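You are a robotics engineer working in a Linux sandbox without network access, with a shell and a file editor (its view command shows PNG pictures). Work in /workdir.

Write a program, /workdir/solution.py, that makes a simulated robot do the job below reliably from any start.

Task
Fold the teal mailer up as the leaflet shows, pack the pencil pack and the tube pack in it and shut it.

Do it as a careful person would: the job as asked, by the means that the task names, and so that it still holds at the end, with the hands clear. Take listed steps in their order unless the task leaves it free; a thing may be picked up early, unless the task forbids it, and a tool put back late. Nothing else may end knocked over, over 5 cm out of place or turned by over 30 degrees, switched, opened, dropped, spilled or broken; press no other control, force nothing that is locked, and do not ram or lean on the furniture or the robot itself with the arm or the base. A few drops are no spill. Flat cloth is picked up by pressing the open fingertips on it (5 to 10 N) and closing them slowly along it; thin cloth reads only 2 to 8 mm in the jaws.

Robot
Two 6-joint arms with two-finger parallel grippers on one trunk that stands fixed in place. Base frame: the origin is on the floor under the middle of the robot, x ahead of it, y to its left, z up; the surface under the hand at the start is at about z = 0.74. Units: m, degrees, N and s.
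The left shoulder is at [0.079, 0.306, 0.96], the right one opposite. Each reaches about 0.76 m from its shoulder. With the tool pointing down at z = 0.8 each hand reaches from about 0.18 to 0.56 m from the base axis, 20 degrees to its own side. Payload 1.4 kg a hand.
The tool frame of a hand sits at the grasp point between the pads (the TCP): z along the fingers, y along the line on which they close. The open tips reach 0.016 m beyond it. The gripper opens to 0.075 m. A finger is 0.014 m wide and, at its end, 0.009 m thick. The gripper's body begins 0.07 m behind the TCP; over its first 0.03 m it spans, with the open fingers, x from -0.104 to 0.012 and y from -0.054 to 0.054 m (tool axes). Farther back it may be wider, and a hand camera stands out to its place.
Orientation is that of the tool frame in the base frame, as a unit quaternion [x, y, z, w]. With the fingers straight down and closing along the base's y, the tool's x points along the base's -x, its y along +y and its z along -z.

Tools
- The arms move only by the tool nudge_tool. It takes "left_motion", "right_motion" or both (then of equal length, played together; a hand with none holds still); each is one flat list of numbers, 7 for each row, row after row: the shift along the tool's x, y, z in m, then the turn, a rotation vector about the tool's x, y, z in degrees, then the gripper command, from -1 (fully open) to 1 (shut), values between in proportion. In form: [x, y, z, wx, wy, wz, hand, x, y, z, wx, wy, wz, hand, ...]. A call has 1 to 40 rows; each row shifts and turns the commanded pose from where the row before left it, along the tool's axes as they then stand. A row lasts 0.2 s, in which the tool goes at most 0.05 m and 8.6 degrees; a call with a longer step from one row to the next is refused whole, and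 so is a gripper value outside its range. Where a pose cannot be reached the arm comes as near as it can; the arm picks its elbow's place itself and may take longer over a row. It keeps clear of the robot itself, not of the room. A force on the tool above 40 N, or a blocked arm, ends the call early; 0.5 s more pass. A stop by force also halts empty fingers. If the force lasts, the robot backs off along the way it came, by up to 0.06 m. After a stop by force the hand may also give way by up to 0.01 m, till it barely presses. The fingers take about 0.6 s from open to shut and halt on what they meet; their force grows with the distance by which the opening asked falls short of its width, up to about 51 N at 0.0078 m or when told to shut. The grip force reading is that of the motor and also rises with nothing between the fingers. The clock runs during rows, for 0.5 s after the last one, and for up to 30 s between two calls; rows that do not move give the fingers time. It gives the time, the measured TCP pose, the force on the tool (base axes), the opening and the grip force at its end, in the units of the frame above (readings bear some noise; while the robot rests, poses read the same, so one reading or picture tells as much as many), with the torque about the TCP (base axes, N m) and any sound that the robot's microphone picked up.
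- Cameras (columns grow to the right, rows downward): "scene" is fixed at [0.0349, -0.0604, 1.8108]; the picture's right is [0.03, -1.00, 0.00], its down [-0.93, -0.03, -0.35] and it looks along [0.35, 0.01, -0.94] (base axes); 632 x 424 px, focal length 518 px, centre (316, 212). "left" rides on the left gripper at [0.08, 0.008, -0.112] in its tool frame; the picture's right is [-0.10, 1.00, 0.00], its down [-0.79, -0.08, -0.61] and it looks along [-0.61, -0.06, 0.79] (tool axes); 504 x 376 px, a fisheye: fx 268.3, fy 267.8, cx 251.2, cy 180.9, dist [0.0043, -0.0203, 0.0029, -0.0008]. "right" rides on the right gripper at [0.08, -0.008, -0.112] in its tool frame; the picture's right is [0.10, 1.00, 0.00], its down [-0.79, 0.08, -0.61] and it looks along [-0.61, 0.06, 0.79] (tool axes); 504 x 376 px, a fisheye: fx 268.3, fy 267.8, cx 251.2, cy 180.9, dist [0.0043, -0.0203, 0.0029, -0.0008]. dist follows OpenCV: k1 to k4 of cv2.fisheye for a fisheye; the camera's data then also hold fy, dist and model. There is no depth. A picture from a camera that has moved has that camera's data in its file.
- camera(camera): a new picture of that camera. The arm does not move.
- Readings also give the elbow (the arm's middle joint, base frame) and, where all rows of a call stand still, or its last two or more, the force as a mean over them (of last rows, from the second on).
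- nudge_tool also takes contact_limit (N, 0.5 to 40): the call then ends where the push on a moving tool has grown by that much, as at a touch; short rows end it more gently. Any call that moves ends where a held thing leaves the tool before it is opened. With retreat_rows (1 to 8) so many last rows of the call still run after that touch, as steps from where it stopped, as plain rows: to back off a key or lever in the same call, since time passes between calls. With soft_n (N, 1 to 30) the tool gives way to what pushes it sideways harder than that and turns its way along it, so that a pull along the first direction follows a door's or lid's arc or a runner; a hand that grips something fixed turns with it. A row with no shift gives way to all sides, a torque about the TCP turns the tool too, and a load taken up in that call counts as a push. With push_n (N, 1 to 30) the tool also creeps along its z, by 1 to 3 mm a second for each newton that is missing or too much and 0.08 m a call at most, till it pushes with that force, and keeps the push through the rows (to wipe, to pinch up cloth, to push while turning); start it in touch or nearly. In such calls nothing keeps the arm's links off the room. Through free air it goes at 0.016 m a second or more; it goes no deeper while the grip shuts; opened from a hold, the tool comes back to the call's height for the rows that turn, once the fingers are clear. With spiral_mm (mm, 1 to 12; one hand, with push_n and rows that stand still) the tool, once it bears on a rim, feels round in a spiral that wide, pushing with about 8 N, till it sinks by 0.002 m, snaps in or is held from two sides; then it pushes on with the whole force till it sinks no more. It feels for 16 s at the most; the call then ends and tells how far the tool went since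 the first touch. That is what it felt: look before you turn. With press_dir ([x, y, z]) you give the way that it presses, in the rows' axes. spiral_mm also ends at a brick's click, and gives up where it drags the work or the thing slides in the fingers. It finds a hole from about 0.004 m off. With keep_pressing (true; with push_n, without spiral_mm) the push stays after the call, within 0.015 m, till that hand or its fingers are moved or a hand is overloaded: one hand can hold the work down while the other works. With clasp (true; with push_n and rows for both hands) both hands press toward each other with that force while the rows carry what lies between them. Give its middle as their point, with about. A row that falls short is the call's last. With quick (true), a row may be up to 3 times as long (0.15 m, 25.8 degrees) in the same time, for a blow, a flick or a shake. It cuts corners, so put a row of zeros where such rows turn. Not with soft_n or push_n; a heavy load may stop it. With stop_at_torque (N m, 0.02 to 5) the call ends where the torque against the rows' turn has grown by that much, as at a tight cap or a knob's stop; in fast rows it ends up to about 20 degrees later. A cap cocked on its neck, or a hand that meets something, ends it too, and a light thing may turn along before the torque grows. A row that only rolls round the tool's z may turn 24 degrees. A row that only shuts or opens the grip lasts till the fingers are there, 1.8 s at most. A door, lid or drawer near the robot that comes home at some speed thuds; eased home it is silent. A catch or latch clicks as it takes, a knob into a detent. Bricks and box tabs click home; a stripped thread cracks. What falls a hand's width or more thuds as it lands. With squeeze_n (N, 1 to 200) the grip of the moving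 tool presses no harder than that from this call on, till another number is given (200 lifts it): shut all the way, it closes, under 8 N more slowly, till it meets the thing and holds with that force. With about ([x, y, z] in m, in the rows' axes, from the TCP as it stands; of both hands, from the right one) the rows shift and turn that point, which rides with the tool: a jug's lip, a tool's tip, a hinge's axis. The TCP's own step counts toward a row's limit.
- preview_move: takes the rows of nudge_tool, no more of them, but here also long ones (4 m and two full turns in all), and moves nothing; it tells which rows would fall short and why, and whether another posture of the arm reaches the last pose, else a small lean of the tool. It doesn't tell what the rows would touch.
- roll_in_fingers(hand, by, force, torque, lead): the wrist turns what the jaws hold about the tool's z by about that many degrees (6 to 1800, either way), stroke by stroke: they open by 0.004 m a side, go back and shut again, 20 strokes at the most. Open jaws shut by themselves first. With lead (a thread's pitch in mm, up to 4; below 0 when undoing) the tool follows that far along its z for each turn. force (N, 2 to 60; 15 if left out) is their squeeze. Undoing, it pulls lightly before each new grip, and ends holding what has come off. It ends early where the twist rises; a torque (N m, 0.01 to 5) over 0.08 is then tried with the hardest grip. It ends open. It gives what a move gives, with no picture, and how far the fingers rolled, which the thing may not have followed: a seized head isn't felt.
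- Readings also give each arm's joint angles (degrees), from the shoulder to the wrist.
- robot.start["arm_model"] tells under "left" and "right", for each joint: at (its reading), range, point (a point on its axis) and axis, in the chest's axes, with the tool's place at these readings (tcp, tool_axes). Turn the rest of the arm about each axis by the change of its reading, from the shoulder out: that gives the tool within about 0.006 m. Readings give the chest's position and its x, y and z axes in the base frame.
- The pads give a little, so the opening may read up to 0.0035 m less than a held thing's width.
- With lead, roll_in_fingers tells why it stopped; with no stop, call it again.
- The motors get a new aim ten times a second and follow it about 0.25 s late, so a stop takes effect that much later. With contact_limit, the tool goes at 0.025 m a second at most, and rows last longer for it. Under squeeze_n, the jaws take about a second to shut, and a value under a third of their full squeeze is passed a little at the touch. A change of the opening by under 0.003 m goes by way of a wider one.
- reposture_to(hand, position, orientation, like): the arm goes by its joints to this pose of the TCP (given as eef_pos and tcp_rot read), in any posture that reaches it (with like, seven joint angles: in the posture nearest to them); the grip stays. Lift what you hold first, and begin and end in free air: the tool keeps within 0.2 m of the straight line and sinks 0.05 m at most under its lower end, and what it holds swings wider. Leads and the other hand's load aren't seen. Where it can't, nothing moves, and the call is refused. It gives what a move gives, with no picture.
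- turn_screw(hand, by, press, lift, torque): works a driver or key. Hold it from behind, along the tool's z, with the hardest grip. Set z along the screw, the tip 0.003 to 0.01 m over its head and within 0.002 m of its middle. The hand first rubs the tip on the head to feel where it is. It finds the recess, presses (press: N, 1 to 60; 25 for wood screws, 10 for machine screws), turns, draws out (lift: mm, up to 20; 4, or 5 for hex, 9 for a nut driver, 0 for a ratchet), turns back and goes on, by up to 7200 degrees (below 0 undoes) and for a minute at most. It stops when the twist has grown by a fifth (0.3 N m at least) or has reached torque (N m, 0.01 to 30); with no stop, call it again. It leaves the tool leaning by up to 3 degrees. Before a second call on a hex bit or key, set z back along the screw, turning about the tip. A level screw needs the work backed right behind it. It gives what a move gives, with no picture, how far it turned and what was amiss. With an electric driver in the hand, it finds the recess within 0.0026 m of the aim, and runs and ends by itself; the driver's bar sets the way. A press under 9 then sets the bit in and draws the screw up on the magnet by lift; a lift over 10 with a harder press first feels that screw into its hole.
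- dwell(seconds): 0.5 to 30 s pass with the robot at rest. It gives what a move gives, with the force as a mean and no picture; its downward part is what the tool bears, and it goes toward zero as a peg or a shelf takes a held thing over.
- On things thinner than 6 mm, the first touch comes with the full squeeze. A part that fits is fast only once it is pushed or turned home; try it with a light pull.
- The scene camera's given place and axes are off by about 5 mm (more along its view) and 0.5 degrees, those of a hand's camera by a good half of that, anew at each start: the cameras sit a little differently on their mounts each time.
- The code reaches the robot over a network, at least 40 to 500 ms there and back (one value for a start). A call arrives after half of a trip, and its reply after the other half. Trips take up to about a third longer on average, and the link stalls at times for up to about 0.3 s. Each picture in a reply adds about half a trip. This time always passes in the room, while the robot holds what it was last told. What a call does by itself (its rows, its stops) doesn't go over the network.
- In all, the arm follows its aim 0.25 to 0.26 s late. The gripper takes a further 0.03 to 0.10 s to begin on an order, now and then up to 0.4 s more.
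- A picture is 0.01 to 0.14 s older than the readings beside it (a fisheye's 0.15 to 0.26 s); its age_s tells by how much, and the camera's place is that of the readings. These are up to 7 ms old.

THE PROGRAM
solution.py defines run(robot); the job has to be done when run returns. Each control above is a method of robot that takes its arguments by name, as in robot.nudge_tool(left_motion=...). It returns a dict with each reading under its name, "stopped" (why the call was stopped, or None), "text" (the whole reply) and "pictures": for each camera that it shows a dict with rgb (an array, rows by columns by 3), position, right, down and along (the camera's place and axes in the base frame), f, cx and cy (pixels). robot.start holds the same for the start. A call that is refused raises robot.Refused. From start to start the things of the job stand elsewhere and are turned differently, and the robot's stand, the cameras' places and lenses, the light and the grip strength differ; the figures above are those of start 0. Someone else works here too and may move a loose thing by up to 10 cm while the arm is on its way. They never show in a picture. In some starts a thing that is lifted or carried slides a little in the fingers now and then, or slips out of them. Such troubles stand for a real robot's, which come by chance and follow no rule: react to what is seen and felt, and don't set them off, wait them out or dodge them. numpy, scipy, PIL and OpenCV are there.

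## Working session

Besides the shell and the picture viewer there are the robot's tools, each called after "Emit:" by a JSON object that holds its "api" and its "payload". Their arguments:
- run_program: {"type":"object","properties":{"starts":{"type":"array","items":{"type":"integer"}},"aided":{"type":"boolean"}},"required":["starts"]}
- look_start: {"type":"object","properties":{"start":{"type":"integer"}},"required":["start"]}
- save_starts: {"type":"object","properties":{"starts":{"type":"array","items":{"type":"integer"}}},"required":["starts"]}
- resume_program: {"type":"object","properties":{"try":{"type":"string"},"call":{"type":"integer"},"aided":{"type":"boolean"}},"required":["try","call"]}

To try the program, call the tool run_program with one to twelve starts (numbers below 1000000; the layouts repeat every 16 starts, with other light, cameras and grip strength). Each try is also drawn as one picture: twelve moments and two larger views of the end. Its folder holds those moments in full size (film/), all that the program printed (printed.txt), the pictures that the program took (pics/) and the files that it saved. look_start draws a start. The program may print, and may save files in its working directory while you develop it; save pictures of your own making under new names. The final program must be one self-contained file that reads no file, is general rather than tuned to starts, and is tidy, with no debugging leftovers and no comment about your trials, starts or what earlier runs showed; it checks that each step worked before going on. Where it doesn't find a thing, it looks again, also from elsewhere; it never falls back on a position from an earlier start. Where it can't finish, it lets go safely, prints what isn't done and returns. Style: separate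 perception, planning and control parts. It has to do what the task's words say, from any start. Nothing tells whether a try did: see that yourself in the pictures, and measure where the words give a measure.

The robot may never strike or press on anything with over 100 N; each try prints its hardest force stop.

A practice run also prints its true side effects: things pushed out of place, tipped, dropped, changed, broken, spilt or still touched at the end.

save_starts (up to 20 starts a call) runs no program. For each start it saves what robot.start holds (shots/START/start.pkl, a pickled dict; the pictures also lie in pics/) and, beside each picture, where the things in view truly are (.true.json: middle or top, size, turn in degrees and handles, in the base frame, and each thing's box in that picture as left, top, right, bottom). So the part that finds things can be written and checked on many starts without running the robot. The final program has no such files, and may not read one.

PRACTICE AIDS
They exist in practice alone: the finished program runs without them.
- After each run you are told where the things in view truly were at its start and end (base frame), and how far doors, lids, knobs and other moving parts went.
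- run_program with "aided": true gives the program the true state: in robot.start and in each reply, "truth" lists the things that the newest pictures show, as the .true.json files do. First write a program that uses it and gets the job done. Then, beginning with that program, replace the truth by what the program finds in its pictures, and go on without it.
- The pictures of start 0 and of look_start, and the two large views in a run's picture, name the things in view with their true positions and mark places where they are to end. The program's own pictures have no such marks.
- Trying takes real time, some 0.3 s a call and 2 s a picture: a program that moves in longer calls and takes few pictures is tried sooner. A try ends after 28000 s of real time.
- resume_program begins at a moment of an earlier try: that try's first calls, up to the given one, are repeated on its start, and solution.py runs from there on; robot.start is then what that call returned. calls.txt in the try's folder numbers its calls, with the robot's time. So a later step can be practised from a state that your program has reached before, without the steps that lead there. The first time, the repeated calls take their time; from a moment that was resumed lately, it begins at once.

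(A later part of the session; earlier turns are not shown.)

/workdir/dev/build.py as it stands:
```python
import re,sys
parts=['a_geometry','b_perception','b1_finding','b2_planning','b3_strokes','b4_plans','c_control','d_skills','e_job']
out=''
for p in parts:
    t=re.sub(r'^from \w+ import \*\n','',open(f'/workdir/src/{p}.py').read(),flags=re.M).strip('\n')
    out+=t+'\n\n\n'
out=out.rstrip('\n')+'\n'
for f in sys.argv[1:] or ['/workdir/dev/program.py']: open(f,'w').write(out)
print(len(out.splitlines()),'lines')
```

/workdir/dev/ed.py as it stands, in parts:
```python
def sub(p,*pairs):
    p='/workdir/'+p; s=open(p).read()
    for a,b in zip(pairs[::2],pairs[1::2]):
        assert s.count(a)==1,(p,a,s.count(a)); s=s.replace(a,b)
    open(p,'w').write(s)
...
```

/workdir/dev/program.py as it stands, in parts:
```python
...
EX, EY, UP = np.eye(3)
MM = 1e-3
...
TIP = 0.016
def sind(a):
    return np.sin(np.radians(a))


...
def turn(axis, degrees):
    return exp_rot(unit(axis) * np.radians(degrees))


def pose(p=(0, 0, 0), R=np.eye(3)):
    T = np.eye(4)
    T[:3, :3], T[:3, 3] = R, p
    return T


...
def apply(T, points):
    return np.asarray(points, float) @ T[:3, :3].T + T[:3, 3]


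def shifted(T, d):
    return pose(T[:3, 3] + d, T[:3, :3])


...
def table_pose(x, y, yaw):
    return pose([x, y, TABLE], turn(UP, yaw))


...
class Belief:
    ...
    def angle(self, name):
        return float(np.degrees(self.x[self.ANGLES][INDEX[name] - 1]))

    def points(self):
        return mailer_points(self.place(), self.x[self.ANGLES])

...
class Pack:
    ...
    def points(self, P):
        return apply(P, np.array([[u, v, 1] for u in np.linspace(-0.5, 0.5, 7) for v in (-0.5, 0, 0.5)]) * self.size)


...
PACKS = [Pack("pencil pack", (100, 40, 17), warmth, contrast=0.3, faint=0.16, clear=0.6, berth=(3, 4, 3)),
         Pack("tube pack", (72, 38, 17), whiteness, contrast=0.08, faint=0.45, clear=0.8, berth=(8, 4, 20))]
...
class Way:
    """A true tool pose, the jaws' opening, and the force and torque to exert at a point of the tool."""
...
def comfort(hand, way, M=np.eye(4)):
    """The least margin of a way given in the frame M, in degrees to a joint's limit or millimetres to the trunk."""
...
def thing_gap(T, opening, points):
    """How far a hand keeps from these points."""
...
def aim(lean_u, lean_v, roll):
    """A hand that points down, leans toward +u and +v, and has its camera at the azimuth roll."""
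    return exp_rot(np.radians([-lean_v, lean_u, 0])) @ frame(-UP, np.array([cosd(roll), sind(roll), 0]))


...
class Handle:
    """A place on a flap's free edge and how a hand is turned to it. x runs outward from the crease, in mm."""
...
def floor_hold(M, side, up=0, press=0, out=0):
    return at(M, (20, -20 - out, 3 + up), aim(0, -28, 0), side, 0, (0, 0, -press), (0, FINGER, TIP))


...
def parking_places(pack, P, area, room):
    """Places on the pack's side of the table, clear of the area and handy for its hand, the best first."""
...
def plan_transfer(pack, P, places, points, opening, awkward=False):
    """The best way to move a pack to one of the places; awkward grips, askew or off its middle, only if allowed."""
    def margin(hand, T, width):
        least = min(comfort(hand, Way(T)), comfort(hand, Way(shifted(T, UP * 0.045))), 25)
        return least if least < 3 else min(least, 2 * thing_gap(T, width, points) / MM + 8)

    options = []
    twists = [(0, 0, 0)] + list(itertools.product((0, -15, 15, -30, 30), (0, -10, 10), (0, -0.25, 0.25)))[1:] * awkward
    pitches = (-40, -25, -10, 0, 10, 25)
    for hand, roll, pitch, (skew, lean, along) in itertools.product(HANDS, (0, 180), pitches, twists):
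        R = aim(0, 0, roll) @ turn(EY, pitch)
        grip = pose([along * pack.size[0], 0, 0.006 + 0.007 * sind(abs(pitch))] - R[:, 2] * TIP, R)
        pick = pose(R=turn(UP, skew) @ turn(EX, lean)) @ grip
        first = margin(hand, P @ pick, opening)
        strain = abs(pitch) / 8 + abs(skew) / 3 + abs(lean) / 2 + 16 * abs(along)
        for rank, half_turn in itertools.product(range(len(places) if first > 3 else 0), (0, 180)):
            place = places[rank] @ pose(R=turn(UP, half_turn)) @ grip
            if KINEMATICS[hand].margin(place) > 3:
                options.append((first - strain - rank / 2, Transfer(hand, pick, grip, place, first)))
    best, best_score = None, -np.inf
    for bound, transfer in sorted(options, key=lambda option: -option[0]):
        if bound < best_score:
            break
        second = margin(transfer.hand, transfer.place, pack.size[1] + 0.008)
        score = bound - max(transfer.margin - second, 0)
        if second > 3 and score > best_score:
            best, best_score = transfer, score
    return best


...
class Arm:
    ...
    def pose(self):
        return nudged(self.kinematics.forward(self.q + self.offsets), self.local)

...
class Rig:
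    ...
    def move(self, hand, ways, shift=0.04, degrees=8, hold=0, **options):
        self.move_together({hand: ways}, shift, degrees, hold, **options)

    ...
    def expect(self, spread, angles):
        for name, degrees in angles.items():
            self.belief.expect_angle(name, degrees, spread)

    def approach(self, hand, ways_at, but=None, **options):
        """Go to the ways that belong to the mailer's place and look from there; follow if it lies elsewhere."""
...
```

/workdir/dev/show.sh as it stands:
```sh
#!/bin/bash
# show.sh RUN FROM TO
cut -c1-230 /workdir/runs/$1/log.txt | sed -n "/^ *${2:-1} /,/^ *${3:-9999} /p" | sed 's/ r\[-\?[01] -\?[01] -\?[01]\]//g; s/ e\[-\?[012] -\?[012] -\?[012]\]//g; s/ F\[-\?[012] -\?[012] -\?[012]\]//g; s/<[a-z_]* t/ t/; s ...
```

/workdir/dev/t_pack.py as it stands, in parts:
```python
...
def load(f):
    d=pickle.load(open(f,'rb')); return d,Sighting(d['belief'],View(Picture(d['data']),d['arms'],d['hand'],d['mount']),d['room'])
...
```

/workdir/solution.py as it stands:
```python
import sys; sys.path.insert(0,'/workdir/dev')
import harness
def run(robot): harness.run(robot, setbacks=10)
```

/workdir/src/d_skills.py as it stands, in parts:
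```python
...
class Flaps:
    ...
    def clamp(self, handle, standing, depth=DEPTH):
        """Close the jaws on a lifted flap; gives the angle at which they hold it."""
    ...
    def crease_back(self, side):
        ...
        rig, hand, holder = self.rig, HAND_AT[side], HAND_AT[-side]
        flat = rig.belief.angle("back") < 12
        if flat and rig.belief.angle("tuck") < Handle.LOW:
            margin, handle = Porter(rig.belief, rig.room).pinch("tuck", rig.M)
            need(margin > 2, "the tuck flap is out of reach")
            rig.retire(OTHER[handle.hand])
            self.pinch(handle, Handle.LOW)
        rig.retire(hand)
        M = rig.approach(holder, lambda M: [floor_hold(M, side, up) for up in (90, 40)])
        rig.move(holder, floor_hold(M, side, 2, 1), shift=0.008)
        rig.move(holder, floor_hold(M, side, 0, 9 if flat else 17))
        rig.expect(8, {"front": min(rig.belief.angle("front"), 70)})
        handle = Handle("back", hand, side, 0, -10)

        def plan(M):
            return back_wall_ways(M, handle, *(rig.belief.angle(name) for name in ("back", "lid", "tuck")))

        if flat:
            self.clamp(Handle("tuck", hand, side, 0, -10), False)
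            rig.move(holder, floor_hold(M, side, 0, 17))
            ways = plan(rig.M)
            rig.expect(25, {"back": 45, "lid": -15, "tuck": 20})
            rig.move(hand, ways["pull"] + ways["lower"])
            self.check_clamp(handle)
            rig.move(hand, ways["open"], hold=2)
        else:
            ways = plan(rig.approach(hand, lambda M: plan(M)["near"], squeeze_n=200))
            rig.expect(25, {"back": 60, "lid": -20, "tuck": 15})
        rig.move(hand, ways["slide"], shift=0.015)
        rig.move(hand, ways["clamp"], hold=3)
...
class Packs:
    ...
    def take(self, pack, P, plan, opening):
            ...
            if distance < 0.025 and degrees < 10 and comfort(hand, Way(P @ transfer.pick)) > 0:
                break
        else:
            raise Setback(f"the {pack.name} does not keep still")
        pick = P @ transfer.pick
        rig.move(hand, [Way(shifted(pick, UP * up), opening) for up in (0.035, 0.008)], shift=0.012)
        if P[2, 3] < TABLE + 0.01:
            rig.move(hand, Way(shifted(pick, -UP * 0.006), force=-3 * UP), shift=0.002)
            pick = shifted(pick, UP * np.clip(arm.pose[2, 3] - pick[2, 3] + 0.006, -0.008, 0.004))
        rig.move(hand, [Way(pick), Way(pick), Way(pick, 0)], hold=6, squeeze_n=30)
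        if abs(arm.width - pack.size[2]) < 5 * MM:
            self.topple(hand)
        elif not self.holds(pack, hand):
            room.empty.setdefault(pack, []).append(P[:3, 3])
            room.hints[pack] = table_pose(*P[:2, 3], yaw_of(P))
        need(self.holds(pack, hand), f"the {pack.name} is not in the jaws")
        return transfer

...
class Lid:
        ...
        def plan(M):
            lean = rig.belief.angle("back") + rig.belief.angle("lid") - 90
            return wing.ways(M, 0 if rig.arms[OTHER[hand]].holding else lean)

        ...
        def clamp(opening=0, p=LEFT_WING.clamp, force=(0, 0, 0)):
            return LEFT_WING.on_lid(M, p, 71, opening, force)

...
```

```bash
cd /workdir && bash dev/show.sh 089_start101 228 300; echo; bash dev/show.sh 089_start1013 236 290
```

```text
228 double_up:10 t580/1127 [369 -2 -90] in+=100 top+=81 |R[89 -6 24] e[0 3 5] F[-1 1 4] w9.4 g7 {'heard': 'click'}
229 seat:8 t581/1129 [369 -2 -90]  |R[88 -7 24] e[-0 3 6] w9.4 g7 
230 seat:10 t583/1132 [368 -2 -90] in+=86 top+=94 |R[89 -9 3] e[0 1 -6] F[0 0 11] w9.5 g8 
231 let_go:6 t586/1136 [368 2 -90]  |R[88 -28 81] w30.6 
232 stands:3 t590/1138 [368 2 -90]  |R[80 1 115] w0.1 g40 
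   233 CHOOSE right stands:4<side_wall [63, -76] n130 s0.91 a0.98 dM[-4 9 0]
STEP 5 put the pencil pack in call 233 t590 wall 1150 [368 2 -90] back=87 be+=89 be-=89* front=89 fe+=89 fe-=89* in+=86 in-=98 lid=-42 out+=90 out-=90* top+=94 top-=82 tuck=12 pen[413 352 748 180 0] tub[605 -475 748 69 0]
234 retire:6 t599/1156 [368 2 -90]  |R[393 -81 236] w74.9 
235 take:8 t601/1158 [368 2 -90]  |L[-353 47 78] e[1 3 -2] w75.2 
   236 PACK pencil pack left spot:6<take q0.96 [414 360 742 -0] err[1 8 -0] 0.8s
237 take:19 t605/1164 [368 2 -90]  |L[-353 40 15] w69.9 
238 take:21 t607/1166 [368 2 -90]  |L[-353 35 -1] e[1 -5 -2] F[1 -0 5] w69.8 
239 take:23 t611/1169 [368 2 -90]  pen[413 353 749 180 0] tub[605 -475 748 69 0] |L[-353 41 6] w38.1 g28 
240 lift:4 t612/1171 [368 2 -90]  pen[415 353 778 180 0] tub[605 -475 748 69 0] |L[-354 43 35] w38.1 g28 
241 stow:11 t618/1176 [368 2 -90]  pen[5 2 81 1 1]in tub[605 -475 748 69 0] |L[4 3 83] F[-3 -2 -0] w38.1 g27 
   242 LOOK left see_mailer:4<stow good n41 s0.95 a0.98 dM[-6 10 0] in+ 94/86 top+ 86/94 top- 86/82  1.4s
243 put:4 t622/1184 [368 2 -90]  pen[1 4 21 -0 1]in tub[605 -475 748 69 0] |L[3 4 20] w38.1 g28 
244 put:5 t623/1186 [368 2 -90]  pen[-2 2 11 -0 0]in tub[605 -475 748 69 0] |L[-0 2 10] e[-3 -2 -0] F[1 -1 7] w38.1 g27 
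245 put:10 t626/1189 [369 2 -90]  pen[-2 1 11 -0 0]in tub[605 -475 748 69 0] |L[-2 5 91] e[-1 3 -4] w74.6 
   246 PACK pencil pack left spot:6<stow q0.87 [380 6 742 91] err[10 2 1] 0.6s
   247 LOOK left see_mailer:4<stow good n48 s0.79 a0.99 loc[-1 1 -3] dM[-4 11 0] in+ 94/86 top+ 86/93 top- 86/82 ['outer+'] 3.1s
STEP 6 put the tube pack in call 247 t626 wall 1196 [369 2 -90] back=87 be+=89 be-=89 front=89 fe+=89* fe-=89 in+=86 in-=98 lid=-42 out+=90 out-=90 top+=93 top-=82 tuck=12* pen[-2 1 11 -0 0]in tub[605 -475 748 69 0]
248 retire:6 t636/1204 [369 2 -90]  |L[-385 -77 234] w74.6 
249 take:8 t639/1207 [369 2 -90]  |R[480 221 88] e[2 -3 0] w74.9 
   250 PACK tube pack right spot:6<take q0.91 [617 -477 742 71] err[12 -2 2] 0.8s
251 take:19 t643/1212 [369 2 -90]  |R[485 231 25] w69.7 
252 take:21 t645/1214 [369 2 -90]  |R[484 227 11] e[-1 -5 2] F[0 -1 7] w69.7 
253 take:23 t649/1218 [369 2 -90]  pen[-2 1 11 -0 0]in tub[605 -477 749 56 1] |R[486 231 20] e[1 -1 3] w37.0 g27 
254 lift:4 t650/1219 [369 2 -90]  pen[-2 1 11 -0 0]in tub[600 -475 768 56 2] |R[484 227 38] e[-1 -4 -5] F[-2 -3 -1] w37.0 g27 
255 set_aside:5 t652/1220 [369 2 -90]  pen[-2 1 11 -0 0]in tub[598 -482 748 51 0] |R[468 227 45] e[152 190 3] r[2 -9 51] w5.1 {'stopped': 'stopped in row 4 (right hand): the held thing left the tool; the commande
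SETBACK set_aside:5<park stopped in row 4 (right hand): the held thing left the tool; the commanded pose is now the measured one
256 let_go:6 t655/1222 [369 2 -90]  |R[501 190 114] e[4 -4 -5] F[3 5 1] w29.1 
257 _anchor:6 t656/1223 [369 2 -90]  
258 retire:6 t659/1226 [369 2 -90]  |R[395 -84 235] w74.6 
259 _anchor:6 t660/1227 [369 2 -90]  
260 retire:6 t662/1229 [369 2 -90]  |L[-263 -78 232] w74.6 |R[275 -84 236] w74.6 
   261 LOOK left survey:4 sound n54 s0.84 a0.84 dM[-7 4 1] in+ 94/86 top+ 86/93 top- 86/82  5.3s
   262 LOOK right survey:4 sound n35 s0.88 a0.88 dM[-4 3 1] in+ 94/86 top+ 86/93  2.9s
263 retire:6 t673/1260 [369 2 -90]  |L[-387 -69 233] w74.6 
264 inspect:5 t678/1263 [369 2 -90]  |R[455 184 120] w74.6 
   265 PACK tube pack right spot:6<inspect q0.97 [609 -478 742 52] err[11 4 1] 0.7s
266 take:8 t684/1271 [369 2 -90]  |R[486 231 92] w74.6 
   267 PACK tube pack right spot:6<take q0.99 [609 -482 742 52] err[11 -0 1] 0.9s
268 take:19 t687/1275 [369 2 -90]  |R[491 233 24] w69.7 
269 take:21 t689/1277 [369 2 -90]  |R[490 228 13] e[1 -3 4] F[1 1 6] w69.7 
270 take:23 t694/1280 [369 2 -90]  pen[-2 1 11 -0 0]in tub[597 -481 749 51 0] |R[490 229 18] w37.5 g27 
271 lift:4 t696/1282 [369 2 -90]  pen[-2 1 11 -0 0]in tub[595 -483 748 48 0] |R[490 231 42] F[-2 -3 0] w6.7 {'stopped': 'stopped in row 2 (right hand): the held thing left the tool; the commanded po
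SETBACK lift:4<set_aside stopped in row 2 (right hand): the held thing left the tool; the commanded pose is now the measured one
272 let_go:6 t697/1283 [369 2 -90]  |R[490 232 44] e[-30 36 -71] w0.0 g31 {'stopped': 'stopped in row 1 (right hand): the held thing left the tool; the commanded pose is now the measured one', 'stoppe
273 let_go:6 t699/1285 [369 2 -90]  |R[521 195 112] e[2 -1 -4] w56.4 
274 _anchor:6 t700/1286 [369 2 -90]  
275 retire:6 t704/1288 [369 2 -90]  |R[391 -77 238] e[-3 -0 2] w75.1 
276 _anchor:6 t705/1289 [369 2 -90]  
277 retire:6 t707/1290 [369 2 -90]  |L[-267 -69 231] w74.6 |R[275 -78 237] e[1 -3 2] w75.1 
   278 LOOK left survey:4 sound n48 s0.83 a0.83 dM[-7 3 1] in+ 94/86 top+ 86/93  7.3s
   279 LOOK right survey:4 good n34 s0.87 a0.93 dM[-3 3 1] in+ 94/86 top+ 86/93  1.5s
280 retire:6 t719/1314 [369 2 -90]  |L[-388 -66 231] w74.6 
281 inspect:5 t723/1317 [369 2 -90]  |R[454 186 119] e[-1 3 -0] F[-1 -3 -1] w75.1 
   282 PACK tube pack right spot:6<inspect q0.99 [607 -478 742 49] err[12 5 1] 0.9s
283 take:8 t729/1325 [369 2 -90]  |R[485 229 93] e[1 1 3] w75.1 
   284 PACK tube pack right spot:6<take q1.00 [606 -482 742 51] err[11 1 3] 0.9s
285 take:19 t733/1329 [369 2 -90]  |R[490 228 26] e[1 0 3] w70.2 
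286 take:21 t735/1331 [369 2 -90]  |R[488 223 12] e[-1 -5 3] F[1 -1 7] w70.2 
287 take:23 t740/1334 [369 2 -90]  pen[-2 1 11 -0 0]in tub[593 -479 752 51 10] |R[488 224 17] e[-1 -4 -1] w37.0 g27 
288 lift:4 t740/1335 [369 2 -90]  pen[-2 1 11 -0 0]in tub[592 -480 773 51 10] |R[488 223 38] e[-0 -4 -5] w37.0 g26 
289 set_aside:5 t744/1337 [369 2 -90]  pen[-2 1 11 -0 0]in tub[415 -316 781 0 1] |R[316 43 43] w37.0 g26 
290 put:4 t745/1339 [369 2 -90]  pen[-2 1 11 -0 0]in tub[412 -313 760 0 1] |R[313 40 21] e[-2 -5 -3] w37.0 g26 
291 put:5 t747/1340 [369 2 -90]  pen[-2 1 11 -0 0]in tub[410 -313 749 0 1] |R[314 37 10] e[-2 -7 -2] F[0 -2 5] w37.0 g27 
292 put:10 t749/1342 [369 2 -90]  pen[-2 1 11 -0 0]in tub[411 -313 748 0 0] |R[311 37 97] w74.4 
293 take:8 t752/1344 [369 2 -90]  |R[311 36 82] e[-3 -1 -0] w74.4 
   294 PACK tube pack right spot:6<take q1.00 [417 -309 742 1] err[6 4 1] 0.8s
295 take:19 t755/1350 [369 2 -90]  |R[314 41 17] w69.4 
296 take:21 t757/1352 [369 2 -90]  |R[313 40 0] e[-1 -2 -3] F[-1 0 4] w69.4 
297 take:23 t762/1355 [369 2 -90]  pen[-2 1 11 -0 0]in tub[411 -313 749 0 0] |R[313 39 7] e[-2 -4 1] w36.8 g28 
298 lift:4 t763/1357 [369 2 -90]  pen[-2 1 11 -0 0]in tub[414 -313 778 0 0] |R[313 41 37] w36.8 g28 
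299 stow:11 t769/1363 [369 2 -90]  pen[-2 1 11 -0 0]in tub[5 -1 83 -0 1]in |R[9 2 82] F[3 -3 -1] w36.8 g28 
   300 LOOK right see_mailer:4<stow good n50 s0.82 a0.98 dM[-3 5 1] in+ 94/86 top+ 86/93  1.6s

236 seat:7 t606/1158 [367 2 -89]  |R[87 -9 21] w8.6 g29 
237 seat:8 t608/1160 [368 2 -89]  |R[87 -9 20] F[0 -1 4] w8.6 g29 
238 seat:10 t610/1162 [368 2 -89]  |R[88 -10 20] e[-1 -1 11] F[-0 -1 23] w8.6 g30 
239 seat:5 t612/1164 [368 2 -89] in+=98 top+=81 |R[88 -10 21] w13.9 
240 seat:7 t614/1167 [368 1 -89]  |R[88 -10 21] w9.1 g30 
241 seat:8 t615/1169 [368 1 -89]  |R[88 -10 20] F[-1 -0 4] w9.1 g29 
242 seat:10 t617/1171 [368 1 -89]  |R[89 -11 19] e[0 -2 11] F[1 -2 24] w9.1 g29 
243 seat:5 t619/1173 [368 1 -89]  |R[88 -10 21] w13.5 
244 seat:7 t622/1175 [368 1 -89] top+=83 |R[87 -9 21] w8.6 g29 
245 seat:8 t623/1177 [369 2 -89]  |R[87 -8 21] e[-1 1 3] F[-1 1 4] w8.6 g29 
246 seat:10 t625/1179 [369 2 -89]  |R[87 -9 20] e[-1 -0 11] F[1 -0 24] w8.6 g30 
247 let_go:6 t628/1182 [369 2 -89]  |R[86 -24 97] w29.9 
248 stands:3 t632/1186 [369 2 -89]  |R[80 0 115] w0.0 g45 
   249 CHOOSE right stands:4<side_wall [65, -67] n129 s0.90 a0.99 dM[-5 9 0]
STEP 5 put the pencil pack in call 249 t632 wall 1196 [369 2 -89] back=88 be+=89 be-=89* front=88 fe+=89 fe-=89* in+=97 in-=95 lid=-42 out+=90 out-=90* top+=83 top-=84 tuck=12 pen[420 355 748 180 0] tub[605 -475 748 69 0]
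250 retire:6 t642/1202 [369 2 -89]  |R[391 -91 239] e[-2 -2 3] w75.0 
251 take:8 t644/1204 [369 2 -89]  |L[-355 50 79] e[-1 -3 -1] w74.8 
   252 PACK pencil pack left spot:6<take q0.96 [421 360 742 -1] err[1 5 -1] 0.9s
253 take:19 t648/1211 [369 2 -89]  |L[-352 51 15] w70.2 
254 take:21 t650/1212 [369 2 -89]  |L[-352 46 -3] e[0 -5 -4] F[0 -1 5] w70.2 
255 take:23 t654/1215 [369 2 -89]  pen[420 354 749 180 0] tub[605 -475 748 69 0] |L[-350 49 2] e[2 -3 -1] w38.4 g27 
256 lift:4 t655/1217 [369 2 -89]  pen[424 355 782 180 0] tub[605 -475 748 69 0] |L[-352 53 35] w38.4 g27 
257 stow:11 t662/1225 [369 2 -89]  pen[8 3 84 1 1]in tub[605 -475 748 69 0] |L[5 3 82] w38.4 g26 
   258 LOOK left see_mailer:4<stow good n38 s0.88 a0.99 dM[-4 10 0]   1.4s
259 put:4 t665/1234 [369 2 -89]  pen[5 3 25 1 1]in tub[605 -475 748 69 0] |L[2 2 21] w38.4 g26 
260 put:5 t667/1236 [369 2 -89]  pen[3 1 12 1 1]in tub[605 -475 748 69 0] |L[0 -0 7] e[-3 -4 -3] F[0 -2 3] w38.4 g26 
261 put:10 t670/1239 [369 2 -89]  pen[3 1 11 1 0]in tub[605 -475 748 69 0] |L[0 -1 92] w75.0 
   262 PACK pencil pack left spot:6<stow q0.90 [379 -3 742 92] err[9 -2 0] 0.5s
   263 LOOK left see_mailer:4<stow good n41 s0.66 a0.99 loc[-0 2 -3] dM[-2 11 -0]  ['outer+'] 3.1s
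STEP 6 put the tube pack in call 263 t670 wall 1247 [369 2 -89] back=88 be+=89 be-=89 front=88 fe+=89* fe-=89 in+=97 in-=95 lid=-42 out+=90 out-=90 top+=83 top-=84 tuck=12* pen[3 1 11 1 0]in tub[605 -475 748 69 0]
264 retire:6 t679/1255 [369 2 -89]  |L[-387 -76 233] w75.0 
265 take:8 t683/1258 [369 2 -89]  |R[478 220 91] w75.0 
   266 PACK tube pack right spot:6<take q0.99 [616 -477 742 70] err[11 -2 1] 0.8s
267 take:19 t686/1262 [369 2 -89]  |R[485 231 27] e[3 1 3] w70.2 
268 take:21 t689/1264 [369 2 -89]  |R[483 225 12] e[1 -5 2] F[2 1 7] w70.2 
269 take:23 t694/1269 [369 2 -89]  pen[3 1 11 1 0]in tub[623 -486 748 60 0] |R[484 231 25] e[1 1 7] w0.0 g15 
SETBACK take:29 the tube pack is not in the jaws
270 let_go:6 t697/1271 [369 2 -89]  |R[515 195 95] e[-0 -1 -3] w23.9 
271 retire:6 t700/1274 [369 2 -89]  |R[391 -84 237] w74.7 
272 retire:6 t702/1275 [369 2 -89]  |L[-268 -77 232] w75.0 |R[271 -84 236] w74.7 
   273 LOOK left survey:4 sound n57 s0.89 a0.89 dM[-7 6 1]   3.1s
   274 LOOK right survey:4 good n36 s0.90 a0.94 dM[-4 6 0]   1.6s
275 retire:6 t709/1292 [369 2 -89]  |L[-389 -66 233] w75.0 
276 inspect:5 t714/1295 [369 2 -89]  |R[459 172 120] F[-1 -4 -1] w74.7 
   277 PACK tube pack right spot:6<inspect q0.99 [634 -482 742 60] err[11 4 -0] 0.8s
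278 take:8 t719/1305 [369 2 -89]  |R[494 248 92] e[3 1 2] w74.7 
   279 PACK tube pack right spot:6<take q0.99 [635 -485 742 60] err[12 1 0] 0.8s
280 take:19 t723/1310 [369 2 -89]  |R[497 247 24] w71.0 
281 take:21 t725/1312 [369 2 -89]  |R[495 243 13] e[-0 -5 4] F[-1 -3 6] w71.0 
282 take:23 t729/1316 [369 2 -89]  pen[3 1 11 1 0]in tub[634 -480 749 35 0] |R[496 247 21] w37.5 g27 
283 lift:4 t730/1317 [369 2 -89]  pen[3 1 11 1 0]in tub[629 -478 766 35 1] |R[495 243 39] e[-0 -4 -5] w37.5 g27 
284 set_aside:5 t734/1321 [369 2 -89]  pen[3 1 11 1 0]in tub[428 -313 773 5 10] |R[317 40 40] w37.4 g26 
285 put:4 t735/1322 [369 2 -89]  pen[3 1 11 1 0]in tub[426 -312 753 5 10] |R[316 39 20] e[-0 -3 -4] w37.4 g26 
286 put:5 t737/1324 [369 2 -89]  pen[3 1 11 1 0]in tub[433 -314 750 3 5] |R[317 45 16] e[-0 4 4] F[-0 -4 11] w37.4 g28 
287 put:10 t740/1327 [369 2 -89]  pen[3 1 11 1 0]in tub[434 -314 748 3 0] |R[315 45 104] e[-1 -0 3] w74.7 
288 take:8 t743/1329 [369 2 -89]  |R[316 44 83] w74.7 
   289 PACK tube pack right spot:6<take q0.98 [440 -310 742 3] err[6 4 0] 0.7s
290 take:19 t746/1333 [369 2 -89]  |R[316 57 18] w70.9 
```

```bash
cd /workdir && cat > dev/t_awk.py <<'E'
import sys; sys.path.insert(0,'/workdir/dev')
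import harness, pickle
from program import *
d=pickle.load(open('/workdir/runs/089_start101/step6.pkl','rb')); job=d['job']; rig=job.rig
pack=PACKS[1]; print(pack.name,pack.size)
area=rig.belief.points()[:,:2]
for xy in ((.617,-.477,71),(.609,-.482,52),(.635,-.485,60),(.605,-.475,69)):
    P=table_pose(*xy); P[2,3]=.742
    places=parking_places(pack,P,area,rig.room); points=np.vstack([rig.belief.points(),rig.room.points(pack)])
    for awk in (False,True):
        t=plan_transfer(pack,P,places,points,.07,awk)
        if t:
            R=t.pick[:3,:3]; G=t.grip[:3,:3]
            print(xy,awk,t.hand,'margin %.1f'%t.margin,'jaw axis',R[:,1].round(2),'fingers',R[:,2].round(2),'tip',(apply(t.pick,[0,0,TIP])*1e3).round(1))
        else: print(xy,awk,None)
E
python dev/build.py && python dev/t_awk.py; sed -n 1,185p src/b2_planning.py
```

```text
2731 lines
tube pack [0.072 0.038 0.017]
(0.617, -0.477, 71) False None
(0.617, -0.477, 71) True right margin 25.0 jaw axis [ 0.49 -0.85  0.17] fingers [-0.49 -0.44 -0.75] tip [-0.9  1.6 10.3]
(0.609, -0.482, 52) False None
(0.609, -0.482, 52) True right margin 24.3 jaw axis [ 0.    0.98 -0.17] fingers [ 0.64 -0.13 -0.75] tip [ 0.   1.8 10.3]
(0.635, -0.485, 60) False None
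(0.635, -0.485, 60) True right margin 25.0 jaw axis [ 0.49  0.85 -0.17] fingers [ 0.49 -0.44 -0.75] tip [ 0.9  1.6 10.3]
(0.605, -0.475, 69) False None
(0.605, -0.475, 69) True right margin 25.0 jaw axis [ 0.25  0.95 -0.17] fingers [ 0.59 -0.29 -0.75] tip [ 0.5  1.8 10.3]
from b1_finding import *
# ======================================================================================
# Planning
# ======================================================================================

OPEN = 0.075
FINGER = 8 * MM
STIFFNESS = np.array([80, 80, 80, 10, 10, 10.0])
STICTION = np.radians([0.28, 0.88, 0.53, 0.52, 0.42, 0.45])
SAG = np.radians([0, 0, -0.22, 0.08, -0.05, 0])


class Setback(Exception):
    """A step did not go as planned."""


class Slip(Setback):
    """A held thing left the jaws."""


class Way:
    """A true tool pose, the jaws' opening, and the force and torque to exert at a point of the tool."""

    def __init__(self, T, opening=None, force=(0, 0, 0), point=(0, 0, TIP), torque=(0, 0, 0)):
        self.T, self.opening = T, opening
        self.force, self.point, self.torque = (np.array(v, float) for v in (force, point, torque))

    def toward(self, other, t):
        def mix(a, b):
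            return a * (1 - t) + b * t

        point = mix(self.point, other.point)
        R = between(self.T, other.T, t)[:3, :3]
        p = mix(apply(self.T, point), apply(other.T, point)) - R @ point
        return Way(pose(p, R), mix(self.opening, other.opening), mix(self.force, other.force), point,
                   mix(self.torque, other.torque))

    def wrench(self):
        return np.concatenate([self.force, np.cross(self.T[:3, :3] @ self.point, self.force) + self.torque])


def listed(ways):
    """One way, a list of ways, or named lists of ways, as one list."""
    return sum(ways.values(), []) if isinstance(ways, dict) else ways if isinstance(ways, list) else [ways]


BALLS = np.array([[0, 0, 9], [92, 0, -123], [-50, 0, -90], [-44, 0, -166], [0, 55, -35], [0, -55, -35]]) * MM


def trunk_gap(T):
    """How far a hand keeps from the robot's own trunk and shoulders."""
    P = apply(T, BALLS)
    radii = np.array([0.025, 0.025, 0.07, 0.08, 0.025, 0.025])
    gaps = np.hypot(np.maximum(P[:, 0] - 0.153, 0), np.maximum(P[:, 2] - 0.86, 0)) - radii
    return min(gaps.min(), (np.hypot(P[:2, 0] - 0.06, abs(P[:2, 1]) - 0.3) - [0.13, 0.08]).min())


def hand_gap(A, B):
    """How far two hands keep from each other."""
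    radii = np.array([0.025, 0.025, 0.07, 0.07])
    return (np.linalg.norm(apply(A, BALLS[:4])[:, None] - apply(B, BALLS[:4]), axis=2) - radii[:, None] - radii).min()


def give(kinematics, q, wrench):
    """How far the soft joints must be led on to exert a wrench, but no farther than the arm takes for being blocked."""
    J = kinematics.jacobian(q)
    lead = J.T @ wrench / STIFFNESS
    shift, angle = np.linalg.norm((J @ lead).reshape(2, 3), axis=1)
    return lead / max(1, shift / 0.11, np.degrees(angle) / 21)


def comfort(hand, way, M=np.eye(4)):
    """The least margin of a way given in the frame M, in degrees to a joint's limit or millimetres to the trunk."""
    kinematics, T = KINEMATICS[hand], M @ way.T
    q = kinematics.solve(T)
    margin = -90.0 if q is None else min(kinematics.slack(q), trunk_gap(T) / MM)
    if margin > 0 and np.linalg.norm(way.force) > 4:
        q = q + give(kinematics, q, (way.wrench().reshape(2, 3) @ M[:3, :3].T).ravel())
        margin = min(margin, kinematics.slack(q + [0, 0, 0.2, 0, 0, 0]), trunk_gap(kinematics.forward(q)) / MM)
    return margin


def least_comfort(hand, ways, M=np.eye(4)):
    least = np.inf
    for way in ways:
        least = min(least, comfort(hand, way, M))
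        if least < 0:
            break
    return least


def cuboid(xs, ys, zs):
    return np.array([[x, y, z] for x in xs for y in ys for z in zs]) * MM


FINGER_SOLIDS = [cuboid((-7, 7), (0, 8), (-12, 16)), gripper_solids(0)[0] - [0, 0, 3 * MM]]
HAND_SOLIDS = [cuboid((-104, 12), (-54, 54), (-70, -100)), cuboid((-85, 0), (-40, 40), (-100, -200)),
               cuboid((0, 85), (-10, 10), (-105, -122)), cuboid((72, 114), (-24, 24), (-98, -145))]
FINGER_FACES, HAND_FACES = ([ConvexHull(solid).equations for solid in solids]
                            for solids in (FINGER_SOLIDS, HAND_SOLIDS))


def thing_gap(T, opening, points):
    """How far a hand keeps from these points."""
    local = (points - T[:3, 3]) @ T[:3, :3]
    local = np.vstack([local[np.linalg.norm(local + [0, 0, 0.08], axis=1) < 0.22], [0, 0, 0.1]])
    folded = np.column_stack([local[:, 0], abs(local[:, 1]) - opening / 2, local[:, 2]])
    return min((X @ faces[:, :3].T + faces[:, 3]).max(1).min()
               for X, solids in ((folded, FINGER_FACES), (local, HAND_FACES)) for faces in solids)


def room_gap(T, opening, points):
    """How far a hand keeps from the table and from these points."""
    finger = np.vstack(FINGER_SOLIDS) + [0, opening / 2, 0]
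    corners = np.vstack(HAND_SOLIDS + [finger, finger * [1, -1, 1]])
    return min(thing_gap(T, opening, points), apply(T, corners)[:, 2].min() - TABLE)


def raised(hand, T, lift):
    """A reachable pose this much above T, leaning toward the shoulder as far as it must."""
    p = T[:3, 3] + UP * lift
    home = unit((KINEMATICS[hand].shoulder - p) * [1, 1, 0])
    tilt = np.cross(T[:3, 2], -UP)
    upright = exp_rot(unit(tilt) * np.arccos(np.clip(-T[2, 2], -1, 1))) @ T[:3, :3]
    easy = pose(p, turn(np.cross(UP, home), 35) @ upright)
    options = [between(pose(p, T[:3, :3]), easy, t) for t in np.linspace(0, 1, 7)]
    return next((S for S in options if comfort(hand, Way(S)) > 8), None)


def drawn_in(hand, T, lift):
    """T raised, and drawn toward the shoulder or away from it as far as the arm needs."""
    home = unit((KINEMATICS[hand].shoulder - T[:3, 3]) * [1, 1, 0])
    options = [shifted(T, UP * lift + home * inward) for inward in (0, 0.02, -0.02, 0.04)]
    return max(options, key=lambda S: min(comfort(hand, Way(S)), 15))


def line(A, B):
    count = steps(A, B, 0.025, 8)
    return [between(A, B, (k + 1) / count) for k in range(count)]


def swing(hand, A, B):
    """Poses from A to B that turn each joint evenly and do not dip."""
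    kinematics = KINEMATICS[hand]
    a, b = kinematics.solve(A), kinematics.solve(B)
    count = max(steps(A, B, 0.04, 8), int(np.degrees(abs(b - a).max()) / 8) + 1)
    poses = []
    for t in np.arange(1, count + 1) / count:
        T = kinematics.forward(a + (b - a) * t)
        high = shifted(T, UP * max(A[2, 3] * (1 - t) + B[2, 3] * t - T[2, 3], 0))
        poses.append(high if kinematics.margin(high) > 3 else T)
    return poses


def route(hand, start, goal, points, other):
    """Ways through free air from start to goal, clear of the points and of the other hand's pose."""
    if KINEMATICS[hand].margin(goal.T) < 0:
        raise Setback(f"the {hand} hand cannot reach {np.round(goal.T[:3, 3], 3)}")

    def gap(T, opening):
        return min(room_gap(T, opening, points), hand_gap(T, other) + 0.02, trunk_gap(T) + 0.02)

    ends = [(way.T[:3, 3], gap(way.T, way.opening)) for way in (start, goal)]
    cramped = min(KINEMATICS[hand].margin(start.T) - 1, 0)

    def spare(way):
        wanted = min(0.03, *(g + 0.3 * np.linalg.norm(way.T[:3, 3] - p) for p, g in ends))
        return min(gap(way.T, way.opening) - wanted, KINEMATICS[hand].margin(way.T) - cramped)

    opening, best = max(start.opening, goal.opening), (-np.inf, None)
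    for height in np.arange(0.74, 1.07, 0.04):
        A, B = (raised(hand, way.T, max(height - way.T[2, 3], 0)) if height > way.T[2, 3] else way.T
                for way in (start, goal))
        if A is None or B is None:
            continue
        ways = [Way(T, start.opening) for T in line(start.T, A)] + [Way(T, opening) for T in swing(hand, A, B)]
        ways += [Way(T, goal.opening) for T in line(B, goal.T)]
        slack = min(map(spare, ways))
        if slack > best[0]:
            best = (slack, ways)
        if slack > -2 * MM:
            break
    if best[0] < -0.03:
        raise Setback(f"the {hand} hand finds no free way to {np.round(goal.T[:3, 3], 3)}")
    return best[1][:-1] + [goal]
```

```bash
cd /workdir && cat > dev/t_awk2.py <<'E'
import sys; sys.path.insert(0,'/workdir/dev')
import harness, pickle
from program import *
d=pickle.load(open('/workdir/runs/089_start101/step6.pkl','rb')); job=d['job']; rig=job.rig
pack=PACKS[1]
points=np.vstack([rig.belief.points(),rig.room.points(pack)])
def margin(hand, T, width):
    least = min(comfort(hand, Way(T)), comfort(hand, Way(shifted(T, UP * 0.045))), 25)
    return least if least < 3 else min(least, 2 * thing_gap(T, width, points) / MM + 8)
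for xy in ((.617,-.477,71),(.609,-.482,52),(.635,-.485,60),(.66,-.50,71)):
    P=table_pose(*xy); P[2,3]=.742; print(xy)
    for lean in (0,10):
      for skew in (0,15,30,45):
        best=[]
        for roll,pitch,s,l,along in itertools.product((0,180),(-55,-40,-25,-10,0,10,25,40),(1,-1),(1,-1),(0,-.25,.25)):
            R = aim(0, 0, roll) @ turn(EY, pitch)
            grip = pose([along * pack.size[0], 0, 0.006 + 0.007 * sind(abs(pitch))] - R[:, 2] * TIP, R)
            pick = pose(R=turn(UP, s*skew) @ turn(EX, l*lean)) @ grip
            best.append((round(margin('right',P@pick,.07),1),pitch,roll,s*skew,l*lean,along))
        print('  lean',lean,'skew',skew,[max(b for b in best if b[1]==p and (b[5]==0)==mid) for p in (-55,-40) for mid in (True,False)])
E
python dev/t_awk2.py
```

```text
(0.617, -0.477, 71)
  lean 0 skew 0 [(-90.0, -55, 180, 0, 0, 0), (-90.0, -55, 180, 0, 0, 0.25), (-90.0, -40, 180, 0, 0, 0), (-90.0, -40, 180, 0, 0, 0.25)]
  lean 0 skew 15 [(-90.0, -55, 180, 15, 0, 0), (-90.0, -55, 180, 15, 0, 0.25), (-90.0, -40, 180, 15, 0, 0), (-90.0, -40, 180, 15, 0, 0.25)]
  lean 0 skew 30 [(25, -55, 180, -30, 0, 0), (25, -55, 180, -30, 0, 0.25), (6.2, -40, 180, -30, 0, 0), (12.0, -40, 180, -30, 0, -0.25)]
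  lean 0 skew 45 [(25, -55, 180, -45, 0, 0), (25, -55, 180, -45, 0, 0.25), (25, -40, 180, -45, 0, 0), (25, -40, 180, -45, 0, -0.25)]
  lean 10 skew 0 [(-90.0, -55, 180, 0, 10, 0), (-90.0, -55, 180, 0, 10, 0.25), (-90.0, -40, 180, 0, 10, 0), (-90.0, -40, 180, 0, 10, 0.25)]
  lean 10 skew 15 [(15.8, -55, 180, -15, -10, 0), (17.0, -55, 180, -15, -10, 0.25), (14.0, -40, 180, -15, -10, 0), (14.5, -40, 180, -15, -10, -0.25)]
  lean 10 skew 30 [(25, -55, 180, -30, -10, 0), (25, -55, 180, -30, -10, 0.25), (25, -40, 180, -30, -10, 0), (25, -40, 180, -30, -10, 0.25)]
  lean 10 skew 45 [(25, -55, 180, -45, 10, 0), (25, -55, 180, -45, 10, 0.25), (25, -40, 180, -45, -10, 0), (25, -40, 180, -45, -10, 0.25)]
(0.609, -0.482, 52)
  lean 0 skew 0 [(-90.0, -55, 180, 0, 0, 0), (-90.0, -55, 180, 0, 0, 0.25), (-90.0, -40, 180, 0, 0, 0), (-90.0, -40, 180, 0, 0, 0.25)]
  lean 0 skew 15 [(25, -55, 180, -15, 0, 0), (25, -55, 180, -15, 0, 0.25), (18.6, -40, 180, -15, 0, 0), (23.2, -40, 180, -15, 0, -0.25)]
  lean 0 skew 30 [(25, -55, 180, -30, 0, 0), (25, -55, 180, -30, 0, 0.25), (25, -40, 180, -30, 0, 0), (25, -40, 180, -30, 0, 0.25)]
  lean 0 skew 45 [(25, -55, 180, -45, 0, 0), (25, -55, 180, -45, 0, 0.25), (25, -40, 180, -45, 0, 0), (25, -40, 180, -45, 0, 0.25)]
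  lean 10 skew 0 [(25, -55, 180, 0, -10, 0), (25, -55, 180, 0, -10, 0.25), (24.3, -40, 180, 0, -10, 0), (25, -40, 180, 0, -10, -0.25)]
  lean 10 skew 15 [(25, -55, 180, -15, -10, 0), (25, -55, 180, -15, -10, 0.25), (25, -40, 180, -15, -10, 0), (25, -40, 180, -15, -10, 0.25)]
  lean 10 skew 30 [(25, -55, 180, -30, 10, 0), (25, -55, 180, -30, 10, 0.25), (25, -40, 180, -30, -10, 0), (25, -40, 180, -30, -10, 0.25)]
  lean 10 skew 45 [(25, -55, 180, -45, 10, 0), (25, -55, 180, -45, 10, 0.25), (25, -40, 180, -45, 10, 0), (25, -40, 180, -45, 10, 0.25)]
(0.635, -0.485, 60)
  lean 0 skew 0 [(-90.0, -55, 180, 0, 0, 0), (-90.0, -55, 180, 0, 0, 0.25), (-90.0, -40, 180, 0, 0, 0), (-90.0, -40, 180, 0, 0, 0.25)]
  lean 0 skew 15 [(-4.0, -55, 180, -15, 0, 0), (-0.3, -55, 180, -15, 0, -0.25), (-90.0, -40, 180, 15, 0, 0), (-90.0, -40, 180, 15, 0, 0.25)]
  lean 0 skew 30 [(25, -55, 180, -30, 0, 0), (25, -55, 180, -30, 0, 0.25), (10.0, -40, 180, -30, 0, 0), (18.2, -40, 180, -30, 0, -0.25)]
  lean 0 skew 45 [(25, -55, 180, -45, 0, 0), (25, -55, 180, -45, 0, 0.25), (25, -40, 180, -45, 0, 0), (25, -40, 180, -45, 0, -0.25)]
  lean 10 skew 0 [(-90.0, -55, 180, 0, 10, 0), (-90.0, -55, 180, 0, 10, 0.25), (-90.0, -40, 180, 0, 10, 0), (-90.0, -40, 180, 0, 10, 0.25)]
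  lean 10 skew 15 [(25, -55, 180, -15, -10, 0), (25, -55, 180, -15, -10, 0.25), (17.9, -40, 180, -15, -10, 0), (21.4, -40, 180, -15, -10, -0.25)]
  lean 10 skew 30 [(25, -55, 180, -30, -10, 0), (25, -55, 180, -30, -10, 0.25), (25, -40, 180, -30, -10, 0), (25, -40, 180, -30, -10, 0.25)]
  lean 10 skew 45 [(25, -55, 180, -45, 10, 0), (25, -55, 180, -45, 10, 0.25), (25, -40, 180, -45, -10, 0), (25, -40, 180, -45, -10, 0.25)]
(0.66, -0.5, 71)
  lean 0 skew 0 [(-90.0, -55, 180, 0, 0, 0), (-90.0, -55, 180, 0, 0, 0.25), (-90.0, -40, 180, 0, 0, 0), (-90.0, -40, 180, 0, 0, 0.25)]
  lean 0 skew 15 [(-90.0, -55, 180, 15, 0, 0), (-90.0, -55, 180, 15, 0, 0.25), (-90.0, -40, 180, 15, 0, 0), (-90.0, -40, 180, 15, 0, 0.25)]
  lean 0 skew 30 [(-90.0, -55, 180, 30, 0, 0), (-90.0, -55, 180, 30, 0, 0.25), (-90.0, -40, 180, 30, 0, 0), (-90.0, -40, 180, 30, 0, 0.25)]
  lean 0 skew 45 [(25, -55, 180, -45, 0, 0), (25, -55, 180, -45, 0, -0.25), (-90.0, -40, 180, 45, 0, 0), (-7.8, -40, 180, -45, 0, -0.25)]
  lean 10 skew 0 [(-90.0, -55, 180, 0, 10, 0), (-90.0, -55, 180, 0, 10, 0.25), (-90.0, -40, 180, 0, 10, 0), (-90.0, -40, 180, 0, 10, 0.25)]
  lean 10 skew 15 [(-90.0, -55, 180, 15, 10, 0), (-90.0, -55, 180, 15, 10, 0.25), (-90.0, -40, 180, 15, 10, 0), (-90.0, -40, 180, 15, 10, 0.25)]
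  lean 10 skew 30 [(18.6, -55, 180, -30, -10, 0), (21.8, -55, 180, -30, -10, -0.25), (-90.0, -40, 180, 30, 10, 0), (2.2, -40, 180, -30, -10, -0.25)]
  lean 10 skew 45 [(25, -55, 180, -45, -10, 0), (25, -55, 180, -45, -10, 0.25), (18.9, -40, 180, -45, -10, 0), (25, -40, 180, -45, -10, -0.25)]
```

```bash
cd /workdir && cat dev/ed.py && python - <<'E'
import sys; sys.path.insert(0,'dev')
from ed import *
sub('d_skills','''            pick = shifted(pick, UP * np.clip(arm.pose[2, 3] - pick[2, 3] + 0.006, -0.008, 0.004))
''','''            clearance = 0.006 - 0.04 * abs(pick[2, 1])
            pick = shifted(pick, UP * np.clip(arm.pose[2, 3] - pick[2, 3] + clearance, -0.008, 0.004))
''')
sub('b4_plans','''comfort(hand, Way(shifted(T, UP * 0.045))), 25)
        return least if''','''comfort(hand, Way(shifted(T, UP * 0.045))), 14 if awkward else 25)
        return least if''')
sub('b4_plans','abs(skew) / 3 + abs(lean) / 2 + 16','abs(skew) / 3 + 0.8 * abs(lean) + 16')
sub('d_skills','''        M = rig.approach(holder, lambda M: [floor_hold(M, side, up) for up in (90, 40)])
        rig.move(holder, floor_hold(M, side, 2, 1), shift=0.008)
        rig.move(holder, floor_hold(M, side, 0, 9 if flat else 17))
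        rig.expect(8, {"front": min(rig.belief.angle("front"), 70)})
''','''        rig.approach(holder, lambda M: [floor_hold(M, side, up) for up in (90, 40)])
        if flat:
            self.clamp(Handle("tuck", hand, side, 0, -10), False)
        M = rig.M
        rig.move(holder, floor_hold(M, side, 2, 1), shift=0.008)
        rig.move(holder, floor_hold(M, side, 0, 17))
        rig.expect(8, {"front": min(rig.belief.angle("front"), 70)})
''')
sub('d_skills','''            self.clamp(Handle("tuck", hand, side, 0, -10), False)
            rig.move(holder, floor_hold(M, side, 0, 17))
            ways = plan(rig.M)
''','''            ways = plan(M)
''')
E
python dev/build.py && python dev/t_awk.py && python dev/lint.py; grep -h -B1 "clamp:12<hop" runs/08[89]_*/log.txt | grep -B1 "tuck=" | cut -c1-110 | head -30
```

```text
def sub(p,*pairs):
    p='/workdir/'+p; s=open(p).read()
    for a,b in zip(pairs[::2],pairs[1::2]):
        assert s.count(a)==1,(p,a,s.count(a)); s=s.replace(a,b)
    open(p,'w').write(s)
def cut(p,a,b,new):
    p='/workdir/'+p; s=open(p).read(); assert s.count(a)==1,(a,s.count(a)); i=s.index(a); j=s.index(b,i+1) if b else len(s)
    open(p,'w').write(s[:i]+new+s[j:])
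2731 lines
tube pack [0.072 0.038 0.017]
(0.617, -0.477, 71) False None
(0.617, -0.477, 71) True right margin 25.0 jaw axis [ 0.49 -0.85  0.17] fingers [-0.49 -0.44 -0.75] tip [-0.9  1.6 10.3]
(0.609, -0.482, 52) False None
(0.609, -0.482, 52) True right margin 24.3 jaw axis [ 0.    0.98 -0.17] fingers [ 0.64 -0.13 -0.75] tip [ 0.   1.8 10.3]
(0.635, -0.485, 60) False None
(0.635, -0.485, 60) True right margin 25.0 jaw axis [ 0.49  0.85 -0.17] fingers [ 0.49 -0.44 -0.75] tip [ 0.9  1.6 10.3]
(0.605, -0.475, 69) False None
(0.605, -0.475, 69) True right margin 25.0 jaw axis [ 0.25  0.95 -0.17] fingers [ 0.59 -0.29 -0.75] tip [ 0.5  1.8 10.3]
unused local move_together numbers 1749
unused local move_together numbers 1752
{120: 0, 125: 0, 130: 0, 135: 0, 140: 0}
63 clamp:11<hop t192/323 [319 -142 -105]  |R[35 239 21] e[0 -1 1] r[-0 0 -0] F[-1 2 1] w39.7 g0 
64 clamp:12<hop t195/327 [325 -141 -106] tuck=88 |R[34 214 38] e[-1 4 4] r[0 1 -1] F[-1 2 0] w1.6 g51 
--
43 clamp:11<hop t122/294 [464 -64 140]  |R[-35 250 4] e[0 -1 -1] r[0 -0 -0] F[1 0 2] w36.2 g0 
44 clamp:12<hop t125/298 [465 -61 139] lid=2 tuck=58 |R[-33 221 35] e[2 -4 5] r[-1 -0 0] F[-0 0 0] w1.9 g23 
--
77 clamp:11<hop t182/322 [302 -141 -104]  |R[36 236 25] e[1 -1 1] r[-0 0 0] F[-0 -0 1] w40.3 g0 
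78 clamp:12<hop t186/324 [305 -137 -105] tuck=88 |R[35 212 36] e[0 2 2] r[0 0 -1] F[-0 2 1] w1.6 g51 
--
28 clamp:11<hop t112/384 [551 -40 62]  |L[0 248 5] e[0 -1 -1] r[-0 -0 0] F[-0 1 1] w35.9 g0 
29 clamp:12<hop t115/389 [554 -42 63] lid=2 tuck=58 |L[-1 219 35] e[-1 -6 4] r[-1 1 -0] F[-0 0 -0] w1.9 g22 
--
47 clamp:11<hop t154/447 [466 -59 140]  |R[-33 250 5] e[2 -0 -0] r[0 -0 0] F[1 1 0] w35.6 g0 
48 clamp:12<hop t157/451 [471 -58 139] lid=2 tuck=59 |R[-34 220 35] e[1 -4 5] r[-1 -1 0] F[1 0 -0] w1.8 g58 
--
66 clamp:11<hop t206/484 [308 -141 -104]  |R[34 241 19] e[-1 0 1] r[0 0 0] F[-0 1 1] w40.1 g0 
67 clamp:12<hop t210/488 [315 -139 -105] tuck=88 |R[34 215 40] e[-1 5 6] r[1 1 -1] F[-0 2 1] w1.8 g51 Traceback (most recent call last):
  File "<stdin>", line 3, in <module>
  File "/workdir/dev/ed.py", line 2, in sub
    p='/workdir/'+p; s=open(p).read()
                       ~~~~^^^
FileNotFoundError: [Errno 2] No such file or directory: '/workdir/d_skills'
```

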